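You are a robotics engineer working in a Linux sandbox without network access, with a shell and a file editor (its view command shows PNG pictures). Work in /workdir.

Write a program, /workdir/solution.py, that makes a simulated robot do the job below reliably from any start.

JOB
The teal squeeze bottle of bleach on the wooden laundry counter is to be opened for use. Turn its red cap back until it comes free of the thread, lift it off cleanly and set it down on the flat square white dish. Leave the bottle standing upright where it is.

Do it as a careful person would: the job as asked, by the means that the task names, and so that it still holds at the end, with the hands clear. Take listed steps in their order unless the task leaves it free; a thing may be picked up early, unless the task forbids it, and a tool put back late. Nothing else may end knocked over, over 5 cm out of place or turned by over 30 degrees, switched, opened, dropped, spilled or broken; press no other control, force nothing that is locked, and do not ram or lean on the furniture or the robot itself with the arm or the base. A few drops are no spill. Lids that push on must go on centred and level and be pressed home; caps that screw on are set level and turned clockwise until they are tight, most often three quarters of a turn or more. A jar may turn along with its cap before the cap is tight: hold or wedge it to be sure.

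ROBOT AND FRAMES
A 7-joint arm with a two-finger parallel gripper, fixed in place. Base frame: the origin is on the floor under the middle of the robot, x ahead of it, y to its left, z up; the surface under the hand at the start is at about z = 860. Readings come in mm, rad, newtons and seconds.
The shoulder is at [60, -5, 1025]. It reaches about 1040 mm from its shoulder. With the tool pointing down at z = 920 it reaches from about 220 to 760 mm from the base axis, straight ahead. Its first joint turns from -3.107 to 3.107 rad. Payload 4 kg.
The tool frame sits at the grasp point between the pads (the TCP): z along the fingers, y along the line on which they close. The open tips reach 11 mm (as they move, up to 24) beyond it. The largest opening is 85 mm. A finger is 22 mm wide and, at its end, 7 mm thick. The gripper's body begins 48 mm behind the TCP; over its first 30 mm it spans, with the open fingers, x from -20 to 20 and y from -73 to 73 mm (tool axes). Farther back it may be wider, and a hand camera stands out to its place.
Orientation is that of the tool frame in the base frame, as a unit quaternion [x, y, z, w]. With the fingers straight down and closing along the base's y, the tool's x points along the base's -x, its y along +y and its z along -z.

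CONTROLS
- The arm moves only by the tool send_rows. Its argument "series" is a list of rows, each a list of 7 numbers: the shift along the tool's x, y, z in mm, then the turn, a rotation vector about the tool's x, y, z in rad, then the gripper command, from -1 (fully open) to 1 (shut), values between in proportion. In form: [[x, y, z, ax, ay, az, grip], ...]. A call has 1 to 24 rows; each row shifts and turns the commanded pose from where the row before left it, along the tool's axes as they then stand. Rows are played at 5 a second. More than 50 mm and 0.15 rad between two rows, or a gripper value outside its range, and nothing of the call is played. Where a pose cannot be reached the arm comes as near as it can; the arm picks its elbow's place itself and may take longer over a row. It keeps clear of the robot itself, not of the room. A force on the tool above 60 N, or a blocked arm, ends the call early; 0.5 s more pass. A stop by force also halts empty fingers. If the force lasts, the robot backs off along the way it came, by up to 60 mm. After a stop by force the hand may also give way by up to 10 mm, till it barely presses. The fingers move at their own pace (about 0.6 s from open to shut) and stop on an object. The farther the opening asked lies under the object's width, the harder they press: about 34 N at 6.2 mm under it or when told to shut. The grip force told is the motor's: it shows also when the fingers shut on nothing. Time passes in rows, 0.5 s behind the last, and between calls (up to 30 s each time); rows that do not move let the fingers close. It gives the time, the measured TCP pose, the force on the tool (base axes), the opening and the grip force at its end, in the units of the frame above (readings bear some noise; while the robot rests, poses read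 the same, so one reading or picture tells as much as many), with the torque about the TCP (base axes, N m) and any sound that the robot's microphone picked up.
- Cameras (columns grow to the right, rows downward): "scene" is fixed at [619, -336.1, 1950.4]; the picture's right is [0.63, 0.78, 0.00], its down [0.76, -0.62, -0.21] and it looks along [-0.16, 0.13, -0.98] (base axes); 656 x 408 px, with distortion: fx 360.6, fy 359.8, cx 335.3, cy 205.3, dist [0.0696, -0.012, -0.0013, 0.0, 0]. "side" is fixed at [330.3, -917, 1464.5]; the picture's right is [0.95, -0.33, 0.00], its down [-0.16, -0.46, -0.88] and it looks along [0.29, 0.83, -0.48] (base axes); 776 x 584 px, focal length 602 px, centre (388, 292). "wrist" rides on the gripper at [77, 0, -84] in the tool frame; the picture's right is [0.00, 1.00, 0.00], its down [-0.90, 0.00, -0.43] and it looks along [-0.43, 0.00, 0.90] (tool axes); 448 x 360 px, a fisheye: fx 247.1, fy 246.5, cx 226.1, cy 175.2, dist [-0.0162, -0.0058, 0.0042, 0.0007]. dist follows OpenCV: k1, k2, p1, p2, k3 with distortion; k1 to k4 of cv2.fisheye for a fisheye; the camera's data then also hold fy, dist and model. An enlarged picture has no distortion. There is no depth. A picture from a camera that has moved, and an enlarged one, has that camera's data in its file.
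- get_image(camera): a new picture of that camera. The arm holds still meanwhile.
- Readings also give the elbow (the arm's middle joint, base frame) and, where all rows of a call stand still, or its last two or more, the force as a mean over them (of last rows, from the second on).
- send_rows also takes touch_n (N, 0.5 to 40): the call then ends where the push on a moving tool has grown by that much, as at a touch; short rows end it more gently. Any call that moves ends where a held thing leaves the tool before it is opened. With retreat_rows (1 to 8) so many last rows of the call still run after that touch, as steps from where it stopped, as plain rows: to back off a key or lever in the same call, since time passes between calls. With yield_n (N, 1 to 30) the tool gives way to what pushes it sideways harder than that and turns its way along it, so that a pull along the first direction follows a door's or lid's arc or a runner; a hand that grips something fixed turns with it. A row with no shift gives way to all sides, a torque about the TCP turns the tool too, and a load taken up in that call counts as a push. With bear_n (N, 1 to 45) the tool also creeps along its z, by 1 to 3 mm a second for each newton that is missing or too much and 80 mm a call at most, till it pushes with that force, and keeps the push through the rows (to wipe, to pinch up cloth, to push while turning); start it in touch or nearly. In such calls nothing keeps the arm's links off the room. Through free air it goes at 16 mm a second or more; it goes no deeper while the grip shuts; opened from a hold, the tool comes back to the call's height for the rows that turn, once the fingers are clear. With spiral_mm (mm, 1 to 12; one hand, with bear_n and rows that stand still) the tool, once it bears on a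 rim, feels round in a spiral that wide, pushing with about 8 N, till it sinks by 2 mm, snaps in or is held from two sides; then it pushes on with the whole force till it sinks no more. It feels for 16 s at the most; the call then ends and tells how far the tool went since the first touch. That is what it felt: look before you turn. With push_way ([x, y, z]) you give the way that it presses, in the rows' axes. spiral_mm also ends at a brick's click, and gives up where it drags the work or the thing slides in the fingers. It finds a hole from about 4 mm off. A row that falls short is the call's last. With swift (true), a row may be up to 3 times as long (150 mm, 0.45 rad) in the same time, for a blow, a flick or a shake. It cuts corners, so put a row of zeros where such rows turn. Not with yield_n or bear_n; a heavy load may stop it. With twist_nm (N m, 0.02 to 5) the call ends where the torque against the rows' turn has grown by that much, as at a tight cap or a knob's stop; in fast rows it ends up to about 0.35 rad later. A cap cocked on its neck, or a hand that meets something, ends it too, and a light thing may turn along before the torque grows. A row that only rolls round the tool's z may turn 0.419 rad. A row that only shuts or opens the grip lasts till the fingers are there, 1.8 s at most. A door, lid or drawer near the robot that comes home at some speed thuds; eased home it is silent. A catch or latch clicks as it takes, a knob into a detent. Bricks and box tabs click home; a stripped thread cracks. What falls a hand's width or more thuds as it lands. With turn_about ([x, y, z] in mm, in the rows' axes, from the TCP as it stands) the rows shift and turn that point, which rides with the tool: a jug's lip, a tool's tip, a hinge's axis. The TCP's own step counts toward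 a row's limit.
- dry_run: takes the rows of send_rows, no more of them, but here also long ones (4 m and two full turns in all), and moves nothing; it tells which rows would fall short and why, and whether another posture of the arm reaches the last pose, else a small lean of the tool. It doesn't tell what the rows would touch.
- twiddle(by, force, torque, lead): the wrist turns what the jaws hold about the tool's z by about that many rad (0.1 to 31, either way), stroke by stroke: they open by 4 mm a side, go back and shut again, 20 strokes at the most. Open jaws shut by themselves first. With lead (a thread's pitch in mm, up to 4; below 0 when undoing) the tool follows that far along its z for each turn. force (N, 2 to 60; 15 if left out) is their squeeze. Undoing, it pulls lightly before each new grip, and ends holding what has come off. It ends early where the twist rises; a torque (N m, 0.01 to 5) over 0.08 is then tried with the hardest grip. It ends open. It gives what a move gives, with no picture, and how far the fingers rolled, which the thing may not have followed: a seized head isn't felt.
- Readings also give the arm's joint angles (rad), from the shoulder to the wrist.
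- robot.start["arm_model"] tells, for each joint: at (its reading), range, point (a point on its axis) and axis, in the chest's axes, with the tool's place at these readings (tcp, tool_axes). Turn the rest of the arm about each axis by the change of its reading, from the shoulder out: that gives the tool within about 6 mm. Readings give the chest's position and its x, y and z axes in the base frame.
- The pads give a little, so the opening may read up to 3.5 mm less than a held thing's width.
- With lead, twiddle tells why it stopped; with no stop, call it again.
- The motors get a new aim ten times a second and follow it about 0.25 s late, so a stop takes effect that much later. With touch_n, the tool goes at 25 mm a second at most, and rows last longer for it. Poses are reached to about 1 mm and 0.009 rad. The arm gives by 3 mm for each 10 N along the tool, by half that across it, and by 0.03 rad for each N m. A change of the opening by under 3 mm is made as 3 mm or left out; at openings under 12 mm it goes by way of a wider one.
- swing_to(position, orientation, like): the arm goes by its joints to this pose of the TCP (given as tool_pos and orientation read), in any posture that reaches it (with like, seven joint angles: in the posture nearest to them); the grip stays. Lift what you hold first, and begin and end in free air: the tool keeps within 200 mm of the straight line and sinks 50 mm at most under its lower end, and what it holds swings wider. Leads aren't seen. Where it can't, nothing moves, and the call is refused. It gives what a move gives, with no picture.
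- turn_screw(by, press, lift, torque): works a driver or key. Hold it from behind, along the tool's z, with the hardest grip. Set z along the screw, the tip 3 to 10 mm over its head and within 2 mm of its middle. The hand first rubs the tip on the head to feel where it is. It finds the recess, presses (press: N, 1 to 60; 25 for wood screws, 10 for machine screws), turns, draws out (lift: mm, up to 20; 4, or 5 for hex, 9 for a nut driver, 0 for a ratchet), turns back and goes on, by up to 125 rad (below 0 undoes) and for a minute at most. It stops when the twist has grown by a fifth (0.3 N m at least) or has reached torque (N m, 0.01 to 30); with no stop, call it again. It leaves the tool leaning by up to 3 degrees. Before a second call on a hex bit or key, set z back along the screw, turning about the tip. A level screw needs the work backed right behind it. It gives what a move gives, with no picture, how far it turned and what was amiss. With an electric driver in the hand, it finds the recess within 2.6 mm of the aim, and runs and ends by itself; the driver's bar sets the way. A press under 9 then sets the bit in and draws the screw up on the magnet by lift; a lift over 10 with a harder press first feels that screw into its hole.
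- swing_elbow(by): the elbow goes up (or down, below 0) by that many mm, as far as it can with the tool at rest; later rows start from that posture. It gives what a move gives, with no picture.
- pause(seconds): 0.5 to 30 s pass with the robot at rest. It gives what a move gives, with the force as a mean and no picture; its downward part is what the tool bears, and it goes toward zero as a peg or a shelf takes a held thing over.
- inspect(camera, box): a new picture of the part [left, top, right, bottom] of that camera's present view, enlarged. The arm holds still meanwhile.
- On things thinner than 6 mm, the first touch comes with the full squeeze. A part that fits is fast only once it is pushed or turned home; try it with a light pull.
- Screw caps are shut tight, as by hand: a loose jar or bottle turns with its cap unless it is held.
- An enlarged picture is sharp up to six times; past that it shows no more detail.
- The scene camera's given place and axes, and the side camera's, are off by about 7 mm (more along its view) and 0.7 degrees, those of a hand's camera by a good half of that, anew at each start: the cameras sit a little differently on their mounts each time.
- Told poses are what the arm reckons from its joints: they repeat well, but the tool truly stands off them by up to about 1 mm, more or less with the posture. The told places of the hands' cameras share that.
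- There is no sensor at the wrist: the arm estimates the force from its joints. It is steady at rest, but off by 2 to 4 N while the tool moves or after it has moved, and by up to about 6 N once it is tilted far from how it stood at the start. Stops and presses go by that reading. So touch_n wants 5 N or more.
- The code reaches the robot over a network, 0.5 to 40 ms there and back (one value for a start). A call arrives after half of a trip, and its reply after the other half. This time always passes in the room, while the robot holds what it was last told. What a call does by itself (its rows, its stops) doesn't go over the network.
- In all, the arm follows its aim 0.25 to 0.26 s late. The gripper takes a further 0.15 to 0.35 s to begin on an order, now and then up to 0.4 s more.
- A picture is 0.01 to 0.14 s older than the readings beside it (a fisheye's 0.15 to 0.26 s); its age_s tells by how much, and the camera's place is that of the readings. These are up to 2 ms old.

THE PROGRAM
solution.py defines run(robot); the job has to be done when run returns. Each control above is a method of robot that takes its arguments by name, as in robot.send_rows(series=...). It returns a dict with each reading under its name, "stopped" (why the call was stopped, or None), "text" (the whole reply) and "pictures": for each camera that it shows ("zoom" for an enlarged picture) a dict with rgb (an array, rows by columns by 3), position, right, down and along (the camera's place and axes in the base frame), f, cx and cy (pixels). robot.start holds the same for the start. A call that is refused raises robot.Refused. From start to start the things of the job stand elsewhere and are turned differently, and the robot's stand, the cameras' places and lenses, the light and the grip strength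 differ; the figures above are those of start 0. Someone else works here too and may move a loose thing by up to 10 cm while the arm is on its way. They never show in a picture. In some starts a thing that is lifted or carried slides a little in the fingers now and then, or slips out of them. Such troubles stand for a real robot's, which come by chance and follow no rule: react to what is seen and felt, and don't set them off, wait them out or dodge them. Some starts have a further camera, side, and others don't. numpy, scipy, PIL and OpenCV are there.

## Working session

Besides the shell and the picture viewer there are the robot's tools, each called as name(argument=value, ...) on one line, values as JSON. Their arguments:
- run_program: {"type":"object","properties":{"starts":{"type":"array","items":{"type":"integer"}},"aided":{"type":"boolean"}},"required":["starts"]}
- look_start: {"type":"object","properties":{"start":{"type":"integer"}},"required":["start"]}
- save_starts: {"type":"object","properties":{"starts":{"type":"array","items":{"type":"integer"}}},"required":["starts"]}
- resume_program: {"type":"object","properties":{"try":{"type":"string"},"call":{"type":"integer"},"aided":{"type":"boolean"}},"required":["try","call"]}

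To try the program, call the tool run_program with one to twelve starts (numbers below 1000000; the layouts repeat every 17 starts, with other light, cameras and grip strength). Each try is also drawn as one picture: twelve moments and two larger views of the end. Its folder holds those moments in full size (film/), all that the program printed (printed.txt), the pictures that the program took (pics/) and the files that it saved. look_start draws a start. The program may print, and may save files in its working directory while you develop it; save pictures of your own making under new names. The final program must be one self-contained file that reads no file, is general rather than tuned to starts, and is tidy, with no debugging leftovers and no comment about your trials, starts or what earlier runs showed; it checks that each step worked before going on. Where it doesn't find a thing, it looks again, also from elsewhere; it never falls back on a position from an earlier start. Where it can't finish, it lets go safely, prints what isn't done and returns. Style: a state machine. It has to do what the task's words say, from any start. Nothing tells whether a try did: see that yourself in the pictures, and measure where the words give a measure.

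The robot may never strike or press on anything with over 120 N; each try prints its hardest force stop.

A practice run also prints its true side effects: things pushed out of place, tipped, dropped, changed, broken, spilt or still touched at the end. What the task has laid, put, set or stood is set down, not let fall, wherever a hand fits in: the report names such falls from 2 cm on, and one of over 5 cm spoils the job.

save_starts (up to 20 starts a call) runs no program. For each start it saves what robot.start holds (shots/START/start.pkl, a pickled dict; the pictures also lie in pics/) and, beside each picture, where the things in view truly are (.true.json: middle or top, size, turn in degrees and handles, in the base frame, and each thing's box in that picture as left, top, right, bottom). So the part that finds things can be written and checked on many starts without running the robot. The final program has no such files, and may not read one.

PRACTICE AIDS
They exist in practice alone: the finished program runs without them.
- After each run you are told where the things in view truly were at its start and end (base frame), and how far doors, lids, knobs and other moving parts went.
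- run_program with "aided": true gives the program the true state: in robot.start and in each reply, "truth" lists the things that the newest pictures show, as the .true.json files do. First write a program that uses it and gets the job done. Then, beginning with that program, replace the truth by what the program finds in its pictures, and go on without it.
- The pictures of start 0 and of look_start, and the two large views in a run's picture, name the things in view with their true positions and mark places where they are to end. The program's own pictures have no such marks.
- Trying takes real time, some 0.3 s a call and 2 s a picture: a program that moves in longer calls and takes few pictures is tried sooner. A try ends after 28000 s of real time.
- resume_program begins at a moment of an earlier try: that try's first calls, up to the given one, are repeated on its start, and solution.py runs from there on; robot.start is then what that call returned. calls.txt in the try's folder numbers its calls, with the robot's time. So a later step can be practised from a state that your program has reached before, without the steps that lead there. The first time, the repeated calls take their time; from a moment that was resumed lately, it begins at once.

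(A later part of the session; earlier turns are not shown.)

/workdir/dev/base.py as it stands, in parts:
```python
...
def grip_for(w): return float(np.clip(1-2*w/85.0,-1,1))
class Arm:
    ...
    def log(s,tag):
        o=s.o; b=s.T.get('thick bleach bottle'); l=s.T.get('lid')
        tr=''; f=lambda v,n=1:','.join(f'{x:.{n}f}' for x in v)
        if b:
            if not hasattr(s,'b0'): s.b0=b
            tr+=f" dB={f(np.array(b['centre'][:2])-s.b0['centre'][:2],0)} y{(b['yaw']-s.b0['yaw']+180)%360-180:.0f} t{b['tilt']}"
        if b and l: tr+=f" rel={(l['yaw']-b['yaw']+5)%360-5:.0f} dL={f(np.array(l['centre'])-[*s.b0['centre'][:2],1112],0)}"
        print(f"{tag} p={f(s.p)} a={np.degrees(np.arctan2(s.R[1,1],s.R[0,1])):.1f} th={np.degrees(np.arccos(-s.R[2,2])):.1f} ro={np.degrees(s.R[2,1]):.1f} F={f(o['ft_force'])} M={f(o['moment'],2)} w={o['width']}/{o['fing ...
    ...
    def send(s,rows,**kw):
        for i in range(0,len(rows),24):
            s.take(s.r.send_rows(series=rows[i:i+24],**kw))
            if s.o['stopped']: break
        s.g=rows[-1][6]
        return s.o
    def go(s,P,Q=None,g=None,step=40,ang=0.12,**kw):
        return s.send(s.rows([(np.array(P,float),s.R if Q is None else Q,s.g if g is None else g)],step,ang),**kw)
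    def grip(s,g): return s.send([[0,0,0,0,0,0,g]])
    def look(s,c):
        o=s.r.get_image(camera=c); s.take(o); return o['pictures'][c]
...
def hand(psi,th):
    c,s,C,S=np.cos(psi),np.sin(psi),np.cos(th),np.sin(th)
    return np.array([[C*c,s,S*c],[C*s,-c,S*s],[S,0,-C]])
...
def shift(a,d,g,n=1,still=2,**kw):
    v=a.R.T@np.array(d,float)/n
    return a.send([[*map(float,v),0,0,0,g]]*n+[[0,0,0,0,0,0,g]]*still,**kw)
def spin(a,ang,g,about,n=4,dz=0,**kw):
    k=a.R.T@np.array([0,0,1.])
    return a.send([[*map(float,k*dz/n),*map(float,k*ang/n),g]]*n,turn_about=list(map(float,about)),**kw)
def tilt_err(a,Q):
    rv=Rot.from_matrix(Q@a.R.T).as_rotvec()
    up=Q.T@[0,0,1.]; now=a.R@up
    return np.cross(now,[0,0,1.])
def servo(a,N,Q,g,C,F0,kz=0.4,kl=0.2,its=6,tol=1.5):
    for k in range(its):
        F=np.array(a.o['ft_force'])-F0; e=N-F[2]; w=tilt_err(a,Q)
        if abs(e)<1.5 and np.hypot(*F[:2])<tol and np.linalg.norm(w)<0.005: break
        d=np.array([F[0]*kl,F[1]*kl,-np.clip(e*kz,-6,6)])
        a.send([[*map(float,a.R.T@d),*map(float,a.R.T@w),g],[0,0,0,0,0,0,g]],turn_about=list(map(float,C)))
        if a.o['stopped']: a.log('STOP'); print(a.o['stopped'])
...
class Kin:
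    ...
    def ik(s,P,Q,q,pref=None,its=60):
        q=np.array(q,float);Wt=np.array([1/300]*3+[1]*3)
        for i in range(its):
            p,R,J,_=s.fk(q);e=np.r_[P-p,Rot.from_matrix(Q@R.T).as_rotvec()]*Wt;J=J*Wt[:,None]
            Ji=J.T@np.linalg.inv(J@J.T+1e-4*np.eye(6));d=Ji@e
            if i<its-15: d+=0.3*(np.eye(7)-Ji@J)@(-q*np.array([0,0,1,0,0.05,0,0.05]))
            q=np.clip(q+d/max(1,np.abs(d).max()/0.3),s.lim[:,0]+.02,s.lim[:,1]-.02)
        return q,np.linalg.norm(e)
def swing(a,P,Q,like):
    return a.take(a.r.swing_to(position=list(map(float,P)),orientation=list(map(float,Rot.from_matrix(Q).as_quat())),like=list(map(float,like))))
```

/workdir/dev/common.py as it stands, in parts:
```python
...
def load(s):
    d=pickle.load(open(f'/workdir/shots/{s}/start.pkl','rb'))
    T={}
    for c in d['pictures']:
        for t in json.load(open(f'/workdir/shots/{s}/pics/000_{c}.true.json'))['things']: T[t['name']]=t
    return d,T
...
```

```bash
cd /workdir; ls; cat dev/base.py; cat dev/common.py; cat dev/e9.py; cat dev/pr.sh; ls runs dev
```

```text
dev
pics
runs
shots
solution.py
start0
import numpy as np
from scipy.spatial.transform import Rotation as Rot
np.set_printoptions(precision=2,suppress=True,linewidth=200)
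KNOWN={'stopped','text','t','tool_pos','orientation','ft_force','moment','width','finger_force','joint angles','elbow','chest position','chest axes','truth','pictures','mean force',"joints allow a turn about the tool's z of"}
def rz(a): return Rot.from_rotvec([0,0,a]).as_matrix()
def grip_for(w): return float(np.clip(1-2*w/85.0,-1,1))
class Arm:
    def __init__(s,robot):
        s.r=robot; s.g=-1.0; s.T={}; s.take(robot.start); s.sync()
    def take(s,o,tag=''):
        if 'tool_pos' in o:
            s.o=o; s.p=np.array(o['tool_pos'],float); s.R=Rot.from_quat(o['orientation']).as_matrix()
        for t in (o.get('truth') or []):
            if isinstance(t,dict): s.T[t['name']]=t
        return o
    def sync(s): s.cp=s.p.copy(); s.cR=s.R.copy()
    def log(s,tag):
        o=s.o; b=s.T.get('thick bleach bottle'); l=s.T.get('lid')
        tr=''; f=lambda v,n=1:','.join(f'{x:.{n}f}' for x in v)
        if b:
            if not hasattr(s,'b0'): s.b0=b
            tr+=f" dB={f(np.array(b['centre'][:2])-s.b0['centre'][:2],0)} y{(b['yaw']-s.b0['yaw']+180)%360-180:.0f} t{b['tilt']}"
        if b and l: tr+=f" rel={(l['yaw']-b['yaw']+5)%360-5:.0f} dL={f(np.array(l['centre'])-[*s.b0['centre'][:2],1112],0)}"
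        print(f"{tag} p={f(s.p)} a={np.degrees(np.arctan2(s.R[1,1],s.R[0,1])):.1f} th={np.degrees(np.arccos(-s.R[2,2])):.1f} ro={np.degrees(s.R[2,1]):.1f} F={f(o['ft_force'])} M={f(o['moment'],2)} w={o['width']}/{o['finger_force']}{tr} {(o['stopped'] or '')[:70]} {[(k,o[k]) for k in o if k not in KNOWN and not k.startswith('stop')] or ''}")
    def rows(s,poses,step=40,ang=0.12):
        rows=[];p,R=s.p.copy(),s.R.copy()
        for P,Q,g in poses:
            rv=Rot.from_matrix(R.T@Q).as_rotvec()
            n=max(1,int(np.ceil(np.linalg.norm(P-p)/step)),int(np.ceil(np.linalg.norm(rv)/ang)))
            d=(P-p)/n
            for i in range(n):
                rows.append([*map(float,R.T@d),*map(float,rv/n),g]); R=R@Rot.from_rotvec(rv/n).as_matrix()
            p=np.array(P,float)
        return rows
    def send(s,rows,**kw):
        for i in range(0,len(rows),24):
            s.take(s.r.send_rows(series=rows[i:i+24],**kw))
            if s.o['stopped']: break
        s.g=rows[-1][6]
        return s.o
    def go(s,P,Q=None,g=None,step=40,ang=0.12,**kw):
        return s.send(s.rows([(np.array(P,float),s.R if Q is None else Q,s.g if g is None else g)],step,ang),**kw)
    def grip(s,g): return s.send([[0,0,0,0,0,0,g]])
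    def look(s,c):
        o=s.r.get_image(camera=c); s.take(o); return o['pictures'][c]
    def truth(s):
        s.look('side')
        for n in('thick bleach bottle','lid'):
            t=s.T.get(n)
            if t: print('      ',n,t['centre'],t['yaw'],t['tilt'],t['foot_top_z'])
DOWN=np.diag([-1.,1,-1])
def hand(psi,th):
    c,s,C,S=np.cos(psi),np.sin(psi),np.cos(th),np.sin(th)
    return np.array([[C*c,s,S*c],[C*s,-c,S*s],[S,0,-C]])
def approach(a,P,psi,th,g):
    p0=a.p.copy(); out=[]
    n=14
    for i in range(1,n+1):
        u=i/n
        out.append((p0+(np.array(P)-p0)*u+np.array([0,0,30*np.sin(np.pi*u)]),hand(np.pi+(psi-np.pi)*u,th*u),g))
    a.send(a.rows(out,45,0.14))
def shift(a,d,g,n=1,still=2,**kw):
    v=a.R.T@np.array(d,float)/n
    return a.send([[*map(float,v),0,0,0,g]]*n+[[0,0,0,0,0,0,g]]*still,**kw)
def spin(a,ang,g,about,n=4,dz=0,**kw):
    k=a.R.T@np.array([0,0,1.])
    return a.send([[*map(float,k*dz/n),*map(float,k*ang/n),g]]*n,turn_about=list(map(float,about)),**kw)
def tilt_err(a,Q):
    rv=Rot.from_matrix(Q@a.R.T).as_rotvec()
    up=Q.T@[0,0,1.]; now=a.R@up
    return np.cross(now,[0,0,1.])
def servo(a,N,Q,g,C,F0,kz=0.4,kl=0.2,its=6,tol=1.5):
    for k in range(its):
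        F=np.array(a.o['ft_force'])-F0; e=N-F[2]; w=tilt_err(a,Q)
        if abs(e)<1.5 and np.hypot(*F[:2])<tol and np.linalg.norm(w)<0.005: break
        d=np.array([F[0]*kl,F[1]*kl,-np.clip(e*kz,-6,6)])
        a.send([[*map(float,a.R.T@d),*map(float,a.R.T@w),g],[0,0,0,0,0,0,g]],turn_about=list(map(float,C)))
        if a.o['stopped']: a.log('STOP'); print(a.o['stopped'])
def rel(a): return (a.T['lid']['yaw']-a.T['thick bleach bottle']['yaw']+5)%360-5
class Kin:
    def __init__(s,start):
        m=start['arm_model']; o=np.array(start['chest position']); A=np.array(start['chest axes']).T
        s.q0=np.array(m['at']); s.lim=np.array(m['range']); s.pt=np.array(m['point'])@A.T+o; s.ax=np.array(m['axis'])@A.T
        s.ax/=np.linalg.norm(s.ax,axis=1)[:,None]
        s.tcp=A@np.array(m['tcp'])+o; s.R0=Rot.from_matrix(A@np.array(m['tool_axes']).T).as_matrix()
    def fk(s,q):
        R=np.eye(3);t=np.zeros(3);P=[];Ax=[]
        Rs=Rot.from_rotvec(s.ax*(q-s.q0)[:,None]).as_matrix()
        for i in range(7):
            P.append(R@s.pt[i]+t);Ax.append(R@s.ax[i])
            t=t+R@(s.pt[i]-Rs[i]@s.pt[i]);R=R@Rs[i]
        p=R@s.tcp+t;P=np.array(P);Ax=np.array(Ax)
        return p,R@s.R0,np.vstack([np.cross(Ax,p-P).T,Ax.T]),P
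    def ik(s,P,Q,q,pref=None,its=60):
        q=np.array(q,float);Wt=np.array([1/300]*3+[1]*3)
        for i in range(its):
            p,R,J,_=s.fk(q);e=np.r_[P-p,Rot.from_matrix(Q@R.T).as_rotvec()]*Wt;J=J*Wt[:,None]
            Ji=J.T@np.linalg.inv(J@J.T+1e-4*np.eye(6));d=Ji@e
            if i<its-15: d+=0.3*(np.eye(7)-Ji@J)@(-q*np.array([0,0,1,0,0.05,0,0.05]))
            q=np.clip(q+d/max(1,np.abs(d).max()/0.3),s.lim[:,0]+.02,s.lim[:,1]-.02)
        return q,np.linalg.norm(e)
def swing(a,P,Q,like):
    return a.take(a.r.swing_to(position=list(map(float,P)),orientation=list(map(float,Rot.from_matrix(Q).as_quat())),like=list(map(float,like))))
import pickle,json,numpy as np,cv2
from PIL import Image
def load(s):
    d=pickle.load(open(f'/workdir/shots/{s}/start.pkl','rb'))
    T={}
    for c in d['pictures']:
        for t in json.load(open(f'/workdir/shots/{s}/pics/000_{c}.true.json'))['things']: T[t['name']]=t
    return d,T
def axes(p): return np.array([p['right'],p['down'],p['along']],float)
def project(p,X):
    c=(np.atleast_2d(X)-np.array(p['position']))@axes(p).T
    fx=p['f'];fy=p.get('fy',fx);m=p.get('model')
    if m=='fisheye':
        r=np.hypot(c[:,0],c[:,1])+1e-9;th=np.arctan2(r,c[:,2]);k=p['dist']
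        td=th*(1+k[0]*th**2+k[1]*th**4+k[2]*th**6+k[3]*th**8);x=c[:,0]*td/r;y=c[:,1]*td/r
    else:
        x=c[:,0]/c[:,2];y=c[:,1]/c[:,2]
        if m=='radial':
            k1,k2,p1,p2,k3=p['dist'];r2=x*x+y*y;g=1+k1*r2+k2*r2**2+k3*r2**3
            x,y=x*g+2*p1*x*y+p2*(r2+2*x*x),y*g+p1*(r2+2*y*y)+2*p2*x*y
    return np.c_[fx*x+p['cx'],fy*y+p['cy']]
def rays(p,uv):
    uv=np.atleast_2d(np.array(uv,float));fx=p['f'];fy=p.get('fy',fx);m=p.get('model')
    x=(uv[:,0]-p['cx'])/fx;y=(uv[:,1]-p['cy'])/fy
    if m=='fisheye':
        td=np.hypot(x,y)+1e-9;th=td.copy();k=p['dist']
        for _ in range(10): th=td/(1+k[0]*th**2+k[1]*th**4+k[2]*th**6+k[3]*th**8)
        d=np.c_[x/td*np.sin(th),y/td*np.sin(th),np.cos(th)]
    else:
        if m=='radial':
            k1,k2,p1,p2,k3=p['dist'];x0,y0=x,y
            for _ in range(10):
                r2=x*x+y*y;g=1+k1*r2+k2*r2**2+k3*r2**3
                x,y=(x0-2*p1*x*y-p2*(r2+2*x*x))/g,(y0-p1*(r2+2*y*y)-2*p2*x*y)/g
        d=np.c_[x,y,np.ones_like(x)]
    d=d@axes(p);return d/np.linalg.norm(d,axis=1)[:,None]
def onz(p,uv,z):
    d=rays(p,uv);o=np.array(p['position']);return o+d*((z-o[2])/d[:,2])[:,None]
def tri(os_,ds):
    A=sum(np.eye(3)-np.outer(d,d) for d in ds);b=sum((np.eye(3)-np.outer(d,d))@o for o,d in zip(os_,ds));return np.linalg.solve(A,b)
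def run(robot):
    a=Arm(robot)
    b=np.array(a.T['thick bleach bottle']['centre'])
    az=np.arctan2(b[1],b[0]-60)
    Q=rz(az-2.6)@DOWN
    g=-1.0
    a.go([b[0],b[1],1200],Q,g); a.look('wrist')
    Q=rz(az-4.6)@DOWN
    a.go([b[0],b[1],1200],Q,g)
    a.go([b[0],b[1],1100],Q,step=20); a.go([b[0],b[1],1086],Q,step=3)
    F0=np.zeros(3)
    shift(a,[0,0,-16],g,n=8,still=0,touch_n=6); C=[0,0,-48]
    for N in (25,52): servo(a,N,Q,g,C,F0)
    for i in range(3):
        spin(a,0.15,g,C); a.log('turn')
    shift(a,[0,0,30],g,n=6); a.go([b[0],b[1],1122],Q,step=10);a.go([b[0],b[1],1122],Q,step=10); a.log('up')
    a.grip(1); a.log('grip')
    for i in range(10):
        spin(a,0.2 if i<4 else 0.6,1,[0,0,0],n=5,bear_n=18); a.log('t')
    for k in range(2):
        a.go(a.p+[0,0,3],g=1);a.grip(grip_for(50)); a.look('side')
        a.send([[0,0,0,0,0,0.4,grip_for(50)]]*12); a.go([b[0],b[1],a.T['lid']['centre'][2]+10],rz(np.arctan2(-a.R[1,0],-a.R[0,0]))@DOWN); a.grip(1); a.log('grip')
        for i in range(6):
            spin(a,0.8,1,[0,0,0],n=6,bear_n=10); a.log('t')
    for i in range(4):
        shift(a,[0,0,5],1); a.log('lift')
    a.look('side'); a.look('wrist')
#!/bin/bash
cd /workdir; n=$(ls runs | cut -d_ -f1 | sort | tail -1); for d in runs/${n}_*; do echo $d; cut -c1-${1:-170} $d/printed.txt | sed 's/  */ /g; s/\.0,/,/g; s/\.0]/]/g'; done
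dev:
a1.py
base.py
common.py
e1.py
e2.py
e3.py
e4.py
e5.py
e6.py
e7.py
e8.py
e9.py
pr.sh

runs:
002_start5
003_start5
004_start5
005_start5
006_start10
006_start5
006_start6
007_start0
007_start5
008_start10
008_start16
008_start5
009_start10
009_start5
010_start5
011_start5
```

View /workdir/start0/pics/000_side.png

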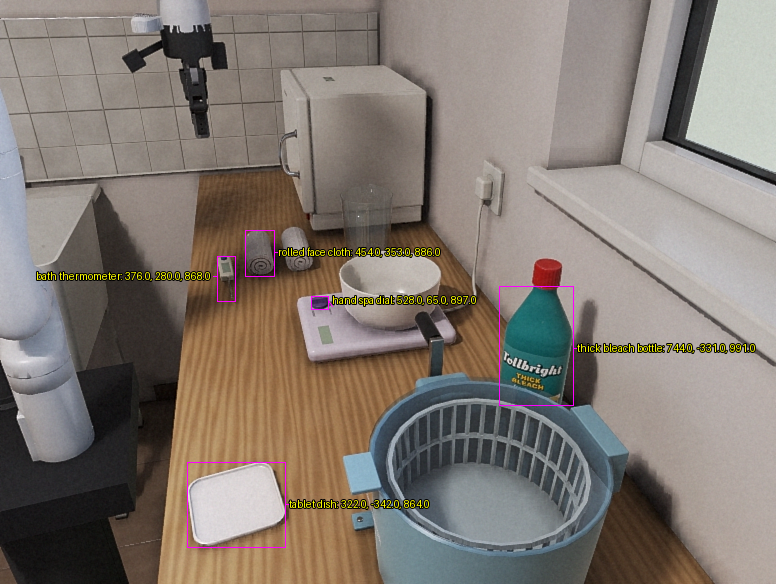

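```bash
cd /workdir; cat > dev/e10.py <<'EOF'
def level_setup(a,robot,h,back=130,th=np.pi/2,dpsi=0.0):
    b=np.array(a.T['thick bleach bottle']['centre'])
    az=np.arctan2(b[1],b[0]-60); psi=az+dpsi
    Q=hand(psi,th); u=np.array([np.cos(psi),np.sin(psi),0])
    K=Kin(robot.start)
    P=np.array([b[0],b[1],1230])-u*back
    q,e=K.ik(P,Q,[-az,0.4,0,2.0,0,-0.8,0]); print('ik',q,e)
    swing(a,P,Q,q); a.log('swing'); print(a.o['joint angles'])
    return b,psi,Q,u
def run(robot):
    a=Arm(robot)
    b,psi,Q,u=level_setup(a,robot,1230,back=70,dpsi=-0.3)
    a.look('wrist')
    top=np.array([b[0],b[1],1119.])
    a.go(top-u*70,Q,step=20); a.look('wrist')
    a.go(top+u*20,Q,step=15); a.go(top+u*26,Q,step=3); a.log('in')
    a.go(top+u*29,Q,step=3); a.log('in')
    a.grip(grip_for(45)); a.log('g45')
    a.grip(1); a.log('grip'); a.look('wrist'); a.look('side')
    C=[0,0,-30]; F0=np.zeros(3)
    for N in (15,25,35,45,52):
        servo(a,N,Q,1,C,F0,kz=0.8); a.log(f'N{N}')
    print(a.o['joint angles'])
    a.look('wrist')
    for i in range(5):
        spin(a,0.15,1,C); a.log('turn')
    a.look('wrist'); a.look('side')
EOF
cat dev/base.py dev/e10.py > solution.py
```

```text
(no output)
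```

run_program(starts=[0], aided=true)

```text
start 0: the program ran to its end; ended at 48 s after 44 calls; force stops 0; side effects: bleach was pushed out of place; bleach is still touched; bleach/cap is still touched; picture: runs/012_start0/film.png
truly, at the start (base frame, mm): thick bleach bottle middle [744.0, -331.0, 991.0], turned -45.0 degrees; tablet dish middle [322.0, -342.0, 864.0], turned 3.0 degrees; hand spa dial middle [528.0, 65.0, 897.0], turned to 0.0 degrees (shut 0.0, open 120.0); bath thermometer middle [376.0, 280.0, 868.0], turned -90.0 degrees; rolled face cloth middle [454.0, 353.0, 886.0]; thermometer button middle [376.0, 364.0, 878.0], slid to -0.0 (shut 0.0, open 3.0)
truly, at the end (base frame, mm): thick bleach bottle middle [747.0, -329.0, 991.0], turned -2.0 degrees; tablet dish middle [322.0, -342.0, 864.0], turned 3.0 degrees; lid middle [747.0, -328.0, 1113.0], turned -2.0 degrees; spin dryer crank middle [599.0, -304.0, 1013.0], turned to 0.0 degrees (shut 0.0, open 360.0); spin dryer lid middle [577.0, -502.0, 1014.0], turned to -0.0 degrees (shut 0.0, open 95.0); spin dryer basket middle [581.0, -502.0, 932.0], turned to 0.0 degrees (shut 0.0, open 360.0); hand spa plug middle [861.0, 54.0, 1090.0], turned -95.0 degrees; hand spa cord middle [831.0, 46.0, 927.0]; hand spa middle [615.0, 7.0, 915.0], turned -95.0 degrees
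truly, parts that move: hand spa dial turns from 0 (shut) to 120 (open) degrees: 0 at the start, 0 to 0 on the way, 0 at the end; thermometer button slides from 0 (shut) to 3 (open) mm: -0 at the start, -0 to -0 on the way, -0 at the end; spin dryer crank turns from 0 (shut) to 360 (open) degrees: 0 at the start, 0 to 0 on the way, 0 at the end; spin dryer lid turns from 0 (shut) to 95 (open) degrees: -0 at the start, -0 to -0 on the way, -0 at the end; spin dryer basket turns from 0 (shut) to 360 (open) degrees: 0 at the start, 0 to 0 on the way, 0 at the end
132.7 th=89.8 ro=0.2 F=0.7,-2.2,-3.4 M=-0.78,-0.25,0.09 w=36.0/18.4 dB=0,0 y1 t0 rel=0 dL=0,0,1  
N15 p=765.0,-350.2,1118.4 a=-133.0 th=90.2 ro=-0.1 F=0.5,-0.2,14.9 M=-0.39,0.22,0.00 w=36.0/18.5 dB=0,0 y1 t0 rel=0 dL=0,0,0  
N25 p=764.9,-349.8,1117.5 a=-133.0 th=90.2 ro=-0.1 F=0.7,0.2,24.1 M=-0.19,0.48,0.03 w=36.0/18.2 dB=0,0 y1 t0 rel=0 dL=0,0,0  
STOP p=764.1,-349.3,1093.6 a=-132.7 th=89.6 ro=-0.3 F=-1.9,-2.0,-0.4 M=-0.27,0.02,0.28 w=35.3/14.8 dB=1,-1 y0 t0 rel=0 dL=1,-1,1 stopped in row 2: the arm was blocked; the commanded pose is now the m 
stopped in row 2: the arm was blocked; the commanded pose is now the measured one
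N35 p=764.1,-349.3,1093.6 a=-132.7 th=89.6 ro=-0.3 F=-1.9,-2.0,-0.4 M=-0.27,0.02,0.28 w=35.3/14.8 dB=1,-1 y0 t0 rel=0 dL=1,-1,1 stopped in row 2: the arm was blocked; the commanded pose is now the m 
STOP p=764.1,-349.5,1093.4 a=-132.8 th=89.9 ro=-0.1 F=-1.1,-0.7,-0.1 M=-0.35,-0.05,0.06 w=35.3/15.6 dB=1,-1 y0 t0 rel=0 dL=1,-1,1 stopped in row 2: the arm was blocked; the commanded pose is now the m 
stopped in row 2: the arm was blocked; the commanded pose is now the measured one
N45 p=764.1,-349.5,1093.4 a=-132.8 th=89.9 ro=-0.1 F=-1.1,-0.7,-0.1 M=-0.35,-0.05,0.06 w=35.3/15.6 dB=1,-1 y0 t0 rel=0 dL=1,-1,1 stopped in row 2: the arm was blocked; the commanded pose is now the m 
STOP p=763.8,-349.8,1093.2 a=-132.8 th=89.9 ro=-0.1 F=-1.0,-0.6,-1.1 M=-0.57,-0.15,0.01 w=35.6/15.3 dB=1,-1 y0 t0 rel=0 dL=1,-1,1 stopped in row 2: the arm was blocked; the commanded pose is now the m 
stopped in row 2: the arm was blocked; the commanded pose is now the measured one
N52 p=763.8,-349.8,1093.2 a=-132.8 th=89.9 ro=-0.1 F=-1.0,-0.6,-1.1 M=-0.57,-0.15,0.01 w=35.6/15.3 dB=1,-1 y0 t0 rel=0 dL=1,-1,1 stopped in row 2: the arm was blocked; the commanded pose is now the m 
[-0.264, 0.757, 0.037, 1.663, -0.586, -0.922, 0.349]
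turn p=767.5,-345.3,1093.3 a=-124.1 th=89.9 ro=-0.2 F=0.8,-2.4,-0.1 M=-0.48,-0.08,-0.08 w=35.6/15.8 dB=2,0 y9 t0 rel=0 dL=2,0,1  
turn p=769.3,-341.9,1093.4 a=-115.8 th=90.0 ro=0.0 F=1.2,-1.8,2.6 M=-0.08,0.42,-0.02 w=35.3/15.0 dB=2,0 y17 t0 rel=0 dL=2,0,1  
turn p=770.3,-337.6,1093.5 a=-107.1 th=90.0 ro=0.0 F=0.9,-1.4,-0.1 M=-0.28,-0.06,0.15 w=35.3/15.3 dB=2,1 y26 t0 rel=0 dL=2,1,1  
turn p=772.3,-333.3,1093.4 a=-98.4 th=90.0 ro=-0.1 F=2.7,-0.8,0.6 M=-0.27,0.10,0.03 w=35.3/15.3 dB=3,1 y35 t0 rel=0 dL=3,1,1  
turn p=772.5,-328.1,1093.5 a=-89.8 th=90.0 ro=-0.1 F=3.9,-2.0,-0.7 M=-0.09,-0.40,0.25 w=35.3/14.9 dB=3,2 y43 t0 rel=0 dL=3,2,1
```

```bash
cd /workdir; head -8 runs/012_start0/printed.txt | cut -c1-200; ls runs/012_start0/pics; python3 -c "
from PIL import Image
import glob
fs=sorted(glob.glob('runs/012_start0/pics/*wrist.png'))
ims=[Image.open(f) for f in fs][-5:]
s=Image.open(sorted(glob.glob('runs/012_start0/pics/*side.png'))[-2]).crop((400,180,624,360)).resize((448,360))
ims.append(s)
W=Image.new('RGB',(448*3,720))
for i,m in enumerate(ims): W.paste(m,(448*(i%3),360*(i//3)))
W.save('/tmp/m.png')"
```

```text
ik [-0.17  0.39  0.01  1.81 -0.83 -0.82  0.64] 2.4311995628332005e-15
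swing p=692.6,-283.2,1229.6 a=-132.8 th=89.7 ro=0.1 F=2.1,-3.0,-3.2 M=-0.58,-0.39,-0.07 w=85.3/0.1 dB=0,0 y0 t0 rel=0 dL=0,0,0  
[-0.209, 0.384, -0.038, 1.813, -0.831, -0.824, 0.656]
in p=763.6,-348.7,1119.6 a=-132.8 th=89.8 ro=-0.3 F=-0.2,-1.4,-4.4 M=-0.78,-0.41,-0.07 w=85.3/0.1 dB=0,0 y0 t0 rel=0 dL=0,0,0  
in p=764.6,-350.8,1118.3 a=-132.8 th=89.9 ro=0.0 F=0.2,-2.0,-2.8 M=-0.71,-0.19,0.05 w=85.3/0.0 dB=0,0 y0 t0 rel=0 dL=0,0,0  
g45 p=764.6,-350.7,1118.3 a=-132.7 th=90.0 ro=0.1 F=0.3,-2.2,-2.7 M=-0.71,-0.17,0.07 w=45.4/0.1 dB=0,0 y0 t0 rel=0 dL=0,0,0  
grip p=764.9,-350.1,1118.2 a=-132.7 th=89.8 ro=0.2 F=0.7,-2.2,-3.4 M=-0.78,-0.25,0.09 w=36.0/18.4 dB=0,0 y1 t0 rel=0 dL=0,0,1  
N15 p=765.0,-350.2,1118.4 a=-133.0 th=90.2 ro=-0.1 F=0.5,-0.2,14.9 M=-0.39,0.22,0.00 w=36.0/18.5 dB=0,0 y1 t0 rel=0 dL=0,0,0  
000_scene.json
000_scene.png
000_side.json
000_side.png
000_wrist.json
000_wrist.png
003_wrist.json
003_wrist.png
005_wrist.json
005_wrist.png
012_wrist.json
012_wrist.png
013_side.json
013_side.png
044_wrist.json
044_wrist.png
051_wrist.json
051_wrist.png
052_side.json
052_side.png
```

View /tmp/m.png

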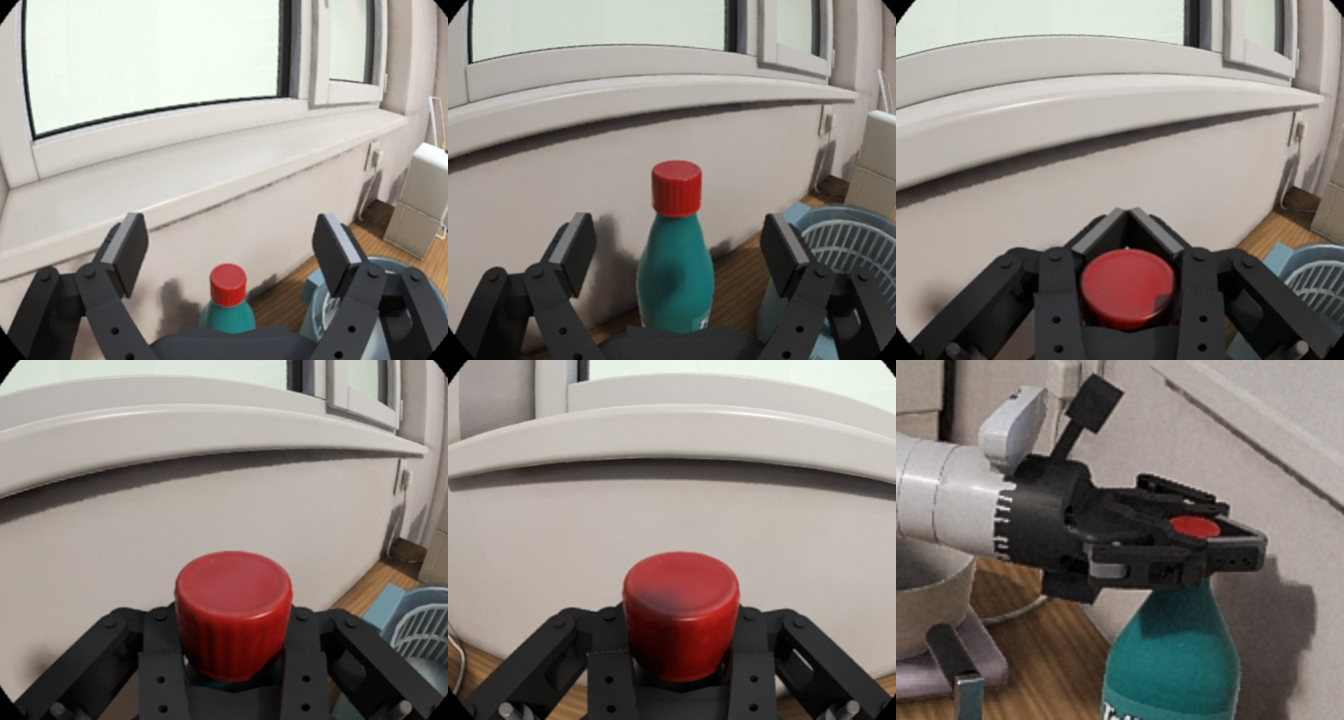

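```bash
cd /workdir; ls runs/012_start0; sed -n 10,50p runs/012_start0/calls.txt | cut -c1-220
```

```text
calls.txt
film
film.png
pics
printed.txt
solution.py
10 16.5 s get_image
11 16.5 s get_image
12 17.5 s send_rows
13 18.4 s send_rows
14 19.3 s send_rows
15 20.2 s send_rows
16 21.2 s send_rows
17 22.1 s send_rows
18 23.0 s send_rows
19 23.9 s send_rows
20 24.9 s send_rows
21 25.8 s send_rows
22 26.7 s send_rows
23 27.6 s send_rows
24 29.1 s send_rows
25 30.0 s send_rows
26 30.9 s send_rows
27 31.8 s send_rows
28 32.7 s send_rows
29 33.7 s send_rows
30 35.1 s send_rows
31 36.0 s send_rows
32 36.9 s send_rows
33 37.9 s send_rows
34 38.8 s send_rows
35 39.7 s send_rows
36 41.1 s send_rows
37 41.1 s get_image
38 42.5 s send_rows
39 43.8 s send_rows
40 45.1 s send_rows
41 46.4 s send_rows
42 47.8 s send_rows
43 47.8 s get_image
44 47.8 s get_image
```

```bash
cd /workdir; cat >> dev/base.py <<'EOF'
def level_setup(a,robot,h,back=130,th=np.pi/2,dpsi=0.0):
    b=np.array(a.T['thick bleach bottle']['centre'])
    az=np.arctan2(b[1],b[0]-60); psi=az+dpsi
    Q=hand(psi,th); u=np.array([np.cos(psi),np.sin(psi),0])
    K=Kin(robot.start)
    P=np.array([b[0],b[1],h])-u*back
    q,e=K.ik(P,Q,[-az,0.4,0,2.0,0,-0.8,0])
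    swing(a,P,Q,q)
    return b,psi,Q,u
def way(a): return list(map(float,a.R.T@[0,0,-1.]))
def bservo(a,N,Q,g,C,F0,kl=0.25,its=5,tol=1.5):
    for k in range(its):
        F=np.array(a.o['ft_force'])-F0; w=tilt_err(a,Q)
        if k and np.hypot(*F[:2])<tol and np.linalg.norm(w)<0.004: break
        d=np.array([F[0]*kl,F[1]*kl,0])
        a.send([[*map(float,a.R.T@d),*map(float,a.R.T@w),g]]+[[0,0,0,0,0,0,g]]*2,turn_about=list(map(float,C)),bear_n=N,push_way=way(a))
        if a.o['stopped']: a.log('STOP'); print(a.o['stopped'])
EOF
cat > dev/e11.py <<'EOF'
def run(robot):
    a=Arm(robot)
    b,psi,Q,u=level_setup(a,robot,1230,back=70,dpsi=-0.4)
    a.look('wrist')
    g=grip_for(14)
    top=np.array([b[0],b[1],1152.])
    a.go(top-u*20,Q,g,step=20)
    a.go(top+u*27,Q,step=10); a.go(top+u*27,Q,step=3); a.log('in')
    shift(a,[0,0,-16],g,n=8,still=0,touch_n=6); a.log('touch')
    C=[-19.5,0,-27]; F0=np.zeros(3)
    for N in (15,25,35,45):
        bservo(a,N,Q,g,C,F0); a.log(f'N{N}')
    print(a.o['text'][:300])
    a.look('wrist'); a.look('side')
    for i in range(5):
        spin(a,0.15,g,C,n=6,dz=-10,bear_n=45,push_way=way(a)); a.log('turn')
    a.look('wrist'); a.look('side')
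EOF
cat dev/base.py dev/e11.py > solution.py
```

```text
(no output)
```

run_program(starts=[0], aided=true)

```text
start 0: the program ran to its end; ended at 44 s after 29 calls; force stops 0; side effects: bleach/cap is still touched; picture: runs/013_start0/film.png
truly, at the start (base frame, mm): thick bleach bottle middle [744.0, -331.0, 991.0], turned -45.0 degrees; tablet dish middle [322.0, -342.0, 864.0], turned 3.0 degrees; hand spa dial middle [528.0, 65.0, 897.0], turned to 0.0 degrees (shut 0.0, open 120.0); bath thermometer middle [376.0, 280.0, 868.0], turned -90.0 degrees; rolled face cloth middle [454.0, 353.0, 886.0]; thermometer button middle [376.0, 364.0, 878.0], slid to -0.0 (shut 0.0, open 3.0)
truly, at the end (base frame, mm): thick bleach bottle middle [745.0, -339.0, 992.0], turned -28.0 degrees; tablet dish middle [322.0, -342.0, 864.0], turned 3.0 degrees; lid middle [745.0, -339.0, 1113.0], turned -28.0 degrees; spin dryer crank middle [599.0, -304.0, 1013.0], turned to 0.0 degrees (shut 0.0, open 360.0); spin dryer lid middle [577.0, -502.0, 1014.0], turned to -0.0 degrees (shut 0.0, open 95.0); spin dryer basket middle [581.0, -502.0, 932.0], turned to 0.0 degrees (shut 0.0, open 360.0); hand spa plug middle [861.0, 54.0, 1090.0], turned -95.0 degrees; hand spa cord middle [831.0, 46.0, 927.0]
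truly, parts that move: hand spa dial turns from 0 (shut) to 120 (open) degrees: 0 at the start, 0 to 0 on the way, 0 at the end; thermometer button slides from 0 (shut) to 3 (open) mm: -0 at the start, -0 to -0 on the way, -0 at the end; spin dryer crank turns from 0 (shut) to 360 (open) degrees: 0 at the start, 0 to 0 on the way, 0 at the end; spin dryer lid turns from 0 (shut) to 95 (open) degrees: -0 at the start, -0 to -0 on the way, -0 at the end; spin dryer basket turns from 0 (shut) to 360 (open) degrees: 0 at the start, 0 to 0 on the way, 0 at the end
s now the measured one
STOP p=761.8,-351.4,1143.0 a=-138.5 th=88.9 ro=-0.1 F=-1.0,-1.9,0.3 M=-0.39,-0.24,-0.09 w=14.0/0.3 dB=0,0 y0 t0 rel=0 dL=0,0,0 stopped in row 3: the arm was blocked (hand on something outside); the 
stopped in row 3: the arm was blocked (hand on something outside); the commanded pose is now the measured one
N35 p=761.5,-351.1,1144.3 a=-138.5 th=90.8 ro=-0.3 F=-1.5,-1.1,16.8 M=0.02,0.32,-0.02 w=14.0/0.1 dB=0,0 y0 t0 rel=1 dL=0,0,0  
STOP p=761.4,-351.3,1143.7 a=-138.6 th=89.9 ro=-0.3 F=0.5,-3.0,0.6 M=-0.39,-0.09,-0.13 w=14.0/0.2 dB=0,0 y0 t0 rel=0 dL=1,0,1 stopped in row 3: the arm was blocked (hand on something outside); the 
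stopped in row 3: the arm was blocked (hand on something outside); the commanded pose is now the measured one
STOP p=761.1,-351.6,1142.8 a=-138.5 th=89.0 ro=-0.2 F=-1.1,-1.7,2.7 M=-0.33,-0.11,0.06 w=14.0/0.0 dB=0,0 y0 t0 rel=0 dL=1,0,1 stopped in row 3: the arm was blocked (hand on something outside); the 
stopped in row 3: the arm was blocked (hand on something outside); the commanded pose is now the measured one
N45 p=760.7,-351.1,1144.1 a=-138.4 th=90.7 ro=-0.3 F=-0.9,-1.3,17.6 M=-0.10,0.23,0.02 w=14.0/0.1 dB=0,0 y0 t0 rel=0 dL=0,0,0  
t: 32.5
tool_pos: [760.7, -351.1, 1144.1]
orientation: [0.64, -0.29, 0.65, 0.29]
ft_force: [-0.9, -1.3, 17.6]
mean force: [-1.55, -0.71, 13.16]
moment: [-0.1, 0.23, 0.02]
width: 14.0
finger_force: 0.1
joint angles: [-0.164, 0.703, 0.124, 1.583, -0.817, -0.862, 0.511]
elbow: [328.0, -50.1, 1345.0]
jo
turn p=764.0,-347.2,1144.3 a=-130.3 th=90.5 ro=-0.6 F=-1.0,-0.5,0.9 M=-0.59,-0.39,-0.10 w=14.0/0.9 dB=0,0 y2 t0 rel=0 dL=1,0,1 stopped in row 6: the arm was blocked (hand on something outside); the 
turn p=764.7,-344.3,1144.7 a=-122.2 th=91.2 ro=-0.4 F=-0.4,-2.6,0.9 M=-0.34,-0.43,0.14 w=14.0/0.1 dB=0,-2 y6 t0 rel=0 dL=0,-2,1 stopped in row 6: the arm was blocked (hand on something outside); the 
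turn p=765.6,-342.5,1144.9 a=-114.2 th=92.2 ro=0.4 F=-1.4,-2.4,2.0 M=-0.29,-0.29,0.20 w=14.0/0.9 dB=0,-5 y11 t0 rel=0 dL=0,-5,1 stopped in row 6: the arm was blocked (hand on something outside); the 
turn p=765.9,-338.6,1145.1 a=-106.2 th=93.1 ro=1.8 F=1.2,-4.0,-0.1 M=-0.49,-0.37,0.29 w=14.0/0.6 dB=0,-7 y14 t0 rel=0 dL=0,-7,1 stopped in row 6: the arm was blocked (hand on something outside); the 
turn p=765.6,-333.8,1145.4 a=-98.2 th=93.8 ro=3.9 F=1.4,-2.7,2.4 M=-0.45,-0.02,0.10 w=14.0/0.0 dB=1,-8 y17 t0 rel=0 dL=1,-8,1 stopped in row 6: the arm was blocked (hand on something outside); the
```

```bash
cd /workdir; head -12 runs/013_start0/printed.txt | cut -c1-200; grep -A4 '^elbow' runs/013_start0/printed.txt | head -3; sed -n 1,30p runs/013_start0/calls.txt | tr '\n' ';'; python3 - <<'EOF'
import sys; sys.path.insert(0,'dev')
from common import *
d,T=load(0)
print(d.keys()); print(d['text'][:1500])
EOF
```

```text
in p=762.2,-350.6,1152.2 a=-138.3 th=89.8 ro=0.4 F=0.7,-2.1,-4.6 M=-0.86,-0.52,-0.08 w=14.0/0.1 dB=0,0 y0 t0 rel=0 dL=0,0,0  
touch p=761.9,-350.4,1143.8 a=-138.3 th=89.9 ro=0.1 F=1.7,-2.8,-0.8 M=-0.58,-0.15,-0.08 w=14.0/0.5 dB=0,0 y0 t0 rel=0 dL=0,0,0 stopped in row 7: the force on the tool changed by as much as was aske 
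N15 p=761.8,-350.6,1143.7 a=-138.3 th=90.0 ro=-0.1 F=-1.0,-0.3,14.3 M=-0.20,0.24,-0.11 w=13.7/0.1 dB=0,0 y0 t0 rel=0 dL=0,0,0  
N25 p=761.7,-350.6,1143.7 a=-138.3 th=90.0 ro=-0.1 F=0.2,0.6,22.8 M=-0.01,0.56,-0.20 w=13.7/0.0 dB=0,0 y0 t0 rel=0 dL=0,0,0  
STOP p=762.3,-350.9,1143.5 a=-138.4 th=89.4 ro=-0.1 F=0.7,-2.1,0.1 M=-0.56,-0.31,-0.24 w=14.0/0.4 dB=0,0 y0 t0 rel=0 dL=1,0,1 stopped in row 3: the arm was blocked (hand on something outside); the 
stopped in row 3: the arm was blocked (hand on something outside); the commanded pose is now the measured one
STOP p=761.8,-351.4,1143.0 a=-138.5 th=88.9 ro=-0.1 F=-1.0,-1.9,0.3 M=-0.39,-0.24,-0.09 w=14.0/0.3 dB=0,0 y0 t0 rel=0 dL=0,0,0 stopped in row 3: the arm was blocked (hand on something outside); the 
stopped in row 3: the arm was blocked (hand on something outside); the commanded pose is now the measured one
N35 p=761.5,-351.1,1144.3 a=-138.5 th=90.8 ro=-0.3 F=-1.5,-1.1,16.8 M=0.02,0.32,-0.02 w=14.0/0.1 dB=0,0 y0 t0 rel=1 dL=0,0,0  
STOP p=761.4,-351.3,1143.7 a=-138.6 th=89.9 ro=-0.3 F=0.5,-3.0,0.6 M=-0.39,-0.09,-0.13 w=14.0/0.2 dB=0,0 y0 t0 rel=0 dL=1,0,1 stopped in row 3: the arm was blocked (hand on something outside); the 
stopped in row 3: the arm was blocked (hand on something outside); the commanded pose is now the measured one
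STOP p=761.1,-351.6,1142.8 a=-138.5 th=89.0 ro=-0.2 F=-1.1,-1.7,2.7 M=-0.33,-0.11,0.06 w=14.0/0.0 dB=0,0 y0 t0 rel=0 dL=1,0,1 stopped in row 3: the arm was blocked (hand on something outside); the 
elbow: [328.0, -50.1, 1345.0]
jo
turn p=764.0,-347.2,1144.3 a=-130.3 th=90.5 ro=-0.6 F=-1.0,-0.5,0.9 M=-0.59,-0.39,-0.10 w=14.0/0.9 dB=0,0 y2 t0 rel=0 dL=1,0,1 stopped in row 6: the arm was blocked (hand on something outside); the 
1 9.0 s swing_to;2 9.0 s get_image;3 10.6 s send_rows;4 12.1 s send_rows;5 12.8 s send_rows;6 14.8 s send_rows;7 15.9 s send_rows;8 17.0 s send_rows;9 18.1 s send_rows;10 19.3 s send_rows;11 20.9 s send_rows;12 22.0 s send_rows;13 23.1 s send_rows;14 24.8 s send_rows;15 25.9 s send_rows;16 27.5 s send_rows;17 28.6 s send_rows;18 29.8 s send_rows;19 31.4 s send_rows;20 32.5 s send_rows;21 32.5 s get_image;22 32.5 s get_image;23 34.8 s send_rows;24 37.1 s send_rows;25 39.3 s send_rows;26 41.5 s send_rows;27 43.8 s send_rows;28 43.8 s get_image;29 43.8 s get_image;dict_keys(['stopped', 'text', 't', 'tool_pos', 'orientation', 'ft_force', 'moment', 'width', 'finger_force', 'joint angles', 'elbow', 'chest position', 'chest axes', 'pictures', 'arm_model'])
t: 0.0
tool_pos: [359.7, 110.3, 1234.0]
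orientation: [0.0, 1.0, 0.0, 0.0]
ft_force: [0.0, 0.0, 0.0]
moment: [0.0, 0.0, 0.0]
width: 85.3
finger_force: 0.1
joint angles: [0.091, 0.059, -0.283, 1.196, 0.017, 1.888, 2.773]
elbow: [83.9, -2.9, 1445.1]
chest position: [0.1, -0.1, 1024.8]
chest axes: [[1.0, 0.0003, 0.0], [-0.0003, 1.0, 0.0], [0.0, 0.0, 1.0]]
```

```bash
cd /workdir; cat > dev/e12.py <<'EOF'
def run(robot):
    a=Arm(robot)
    b,psi,Q,u=level_setup(a,robot,1230,back=70,dpsi=-0.4)
    a.look('wrist')
    g=grip_for(14)
    top=np.array([b[0],b[1],1152.])
    a.go(top-u*20,Q,g,step=20)
    a.go(top+u*27,Q,step=10); a.go(top+u*27,Q,step=3); a.log('in')
    shift(a,[0,0,-16],g,n=8,still=0,touch_n=6); a.log('touch')
    for i in range(12):
        shift(a,[0,0,-3],g); print(3*i+3,a.p,a.o['mean force'],a.o['joint angles'],a.o['stopped'])
        if a.o['stopped']: break
    t=a.o['t']
    shift(a,[0,0,-72],g,n=24,still=0,touch_n=40); a.log('t40'); print(a.o['stopped'],a.o['t']-t)
    shift(a,[0,0,0],g); a.log('after')
EOF
cat dev/base.py dev/e12.py > solution.py
```

```text
(no output)
```

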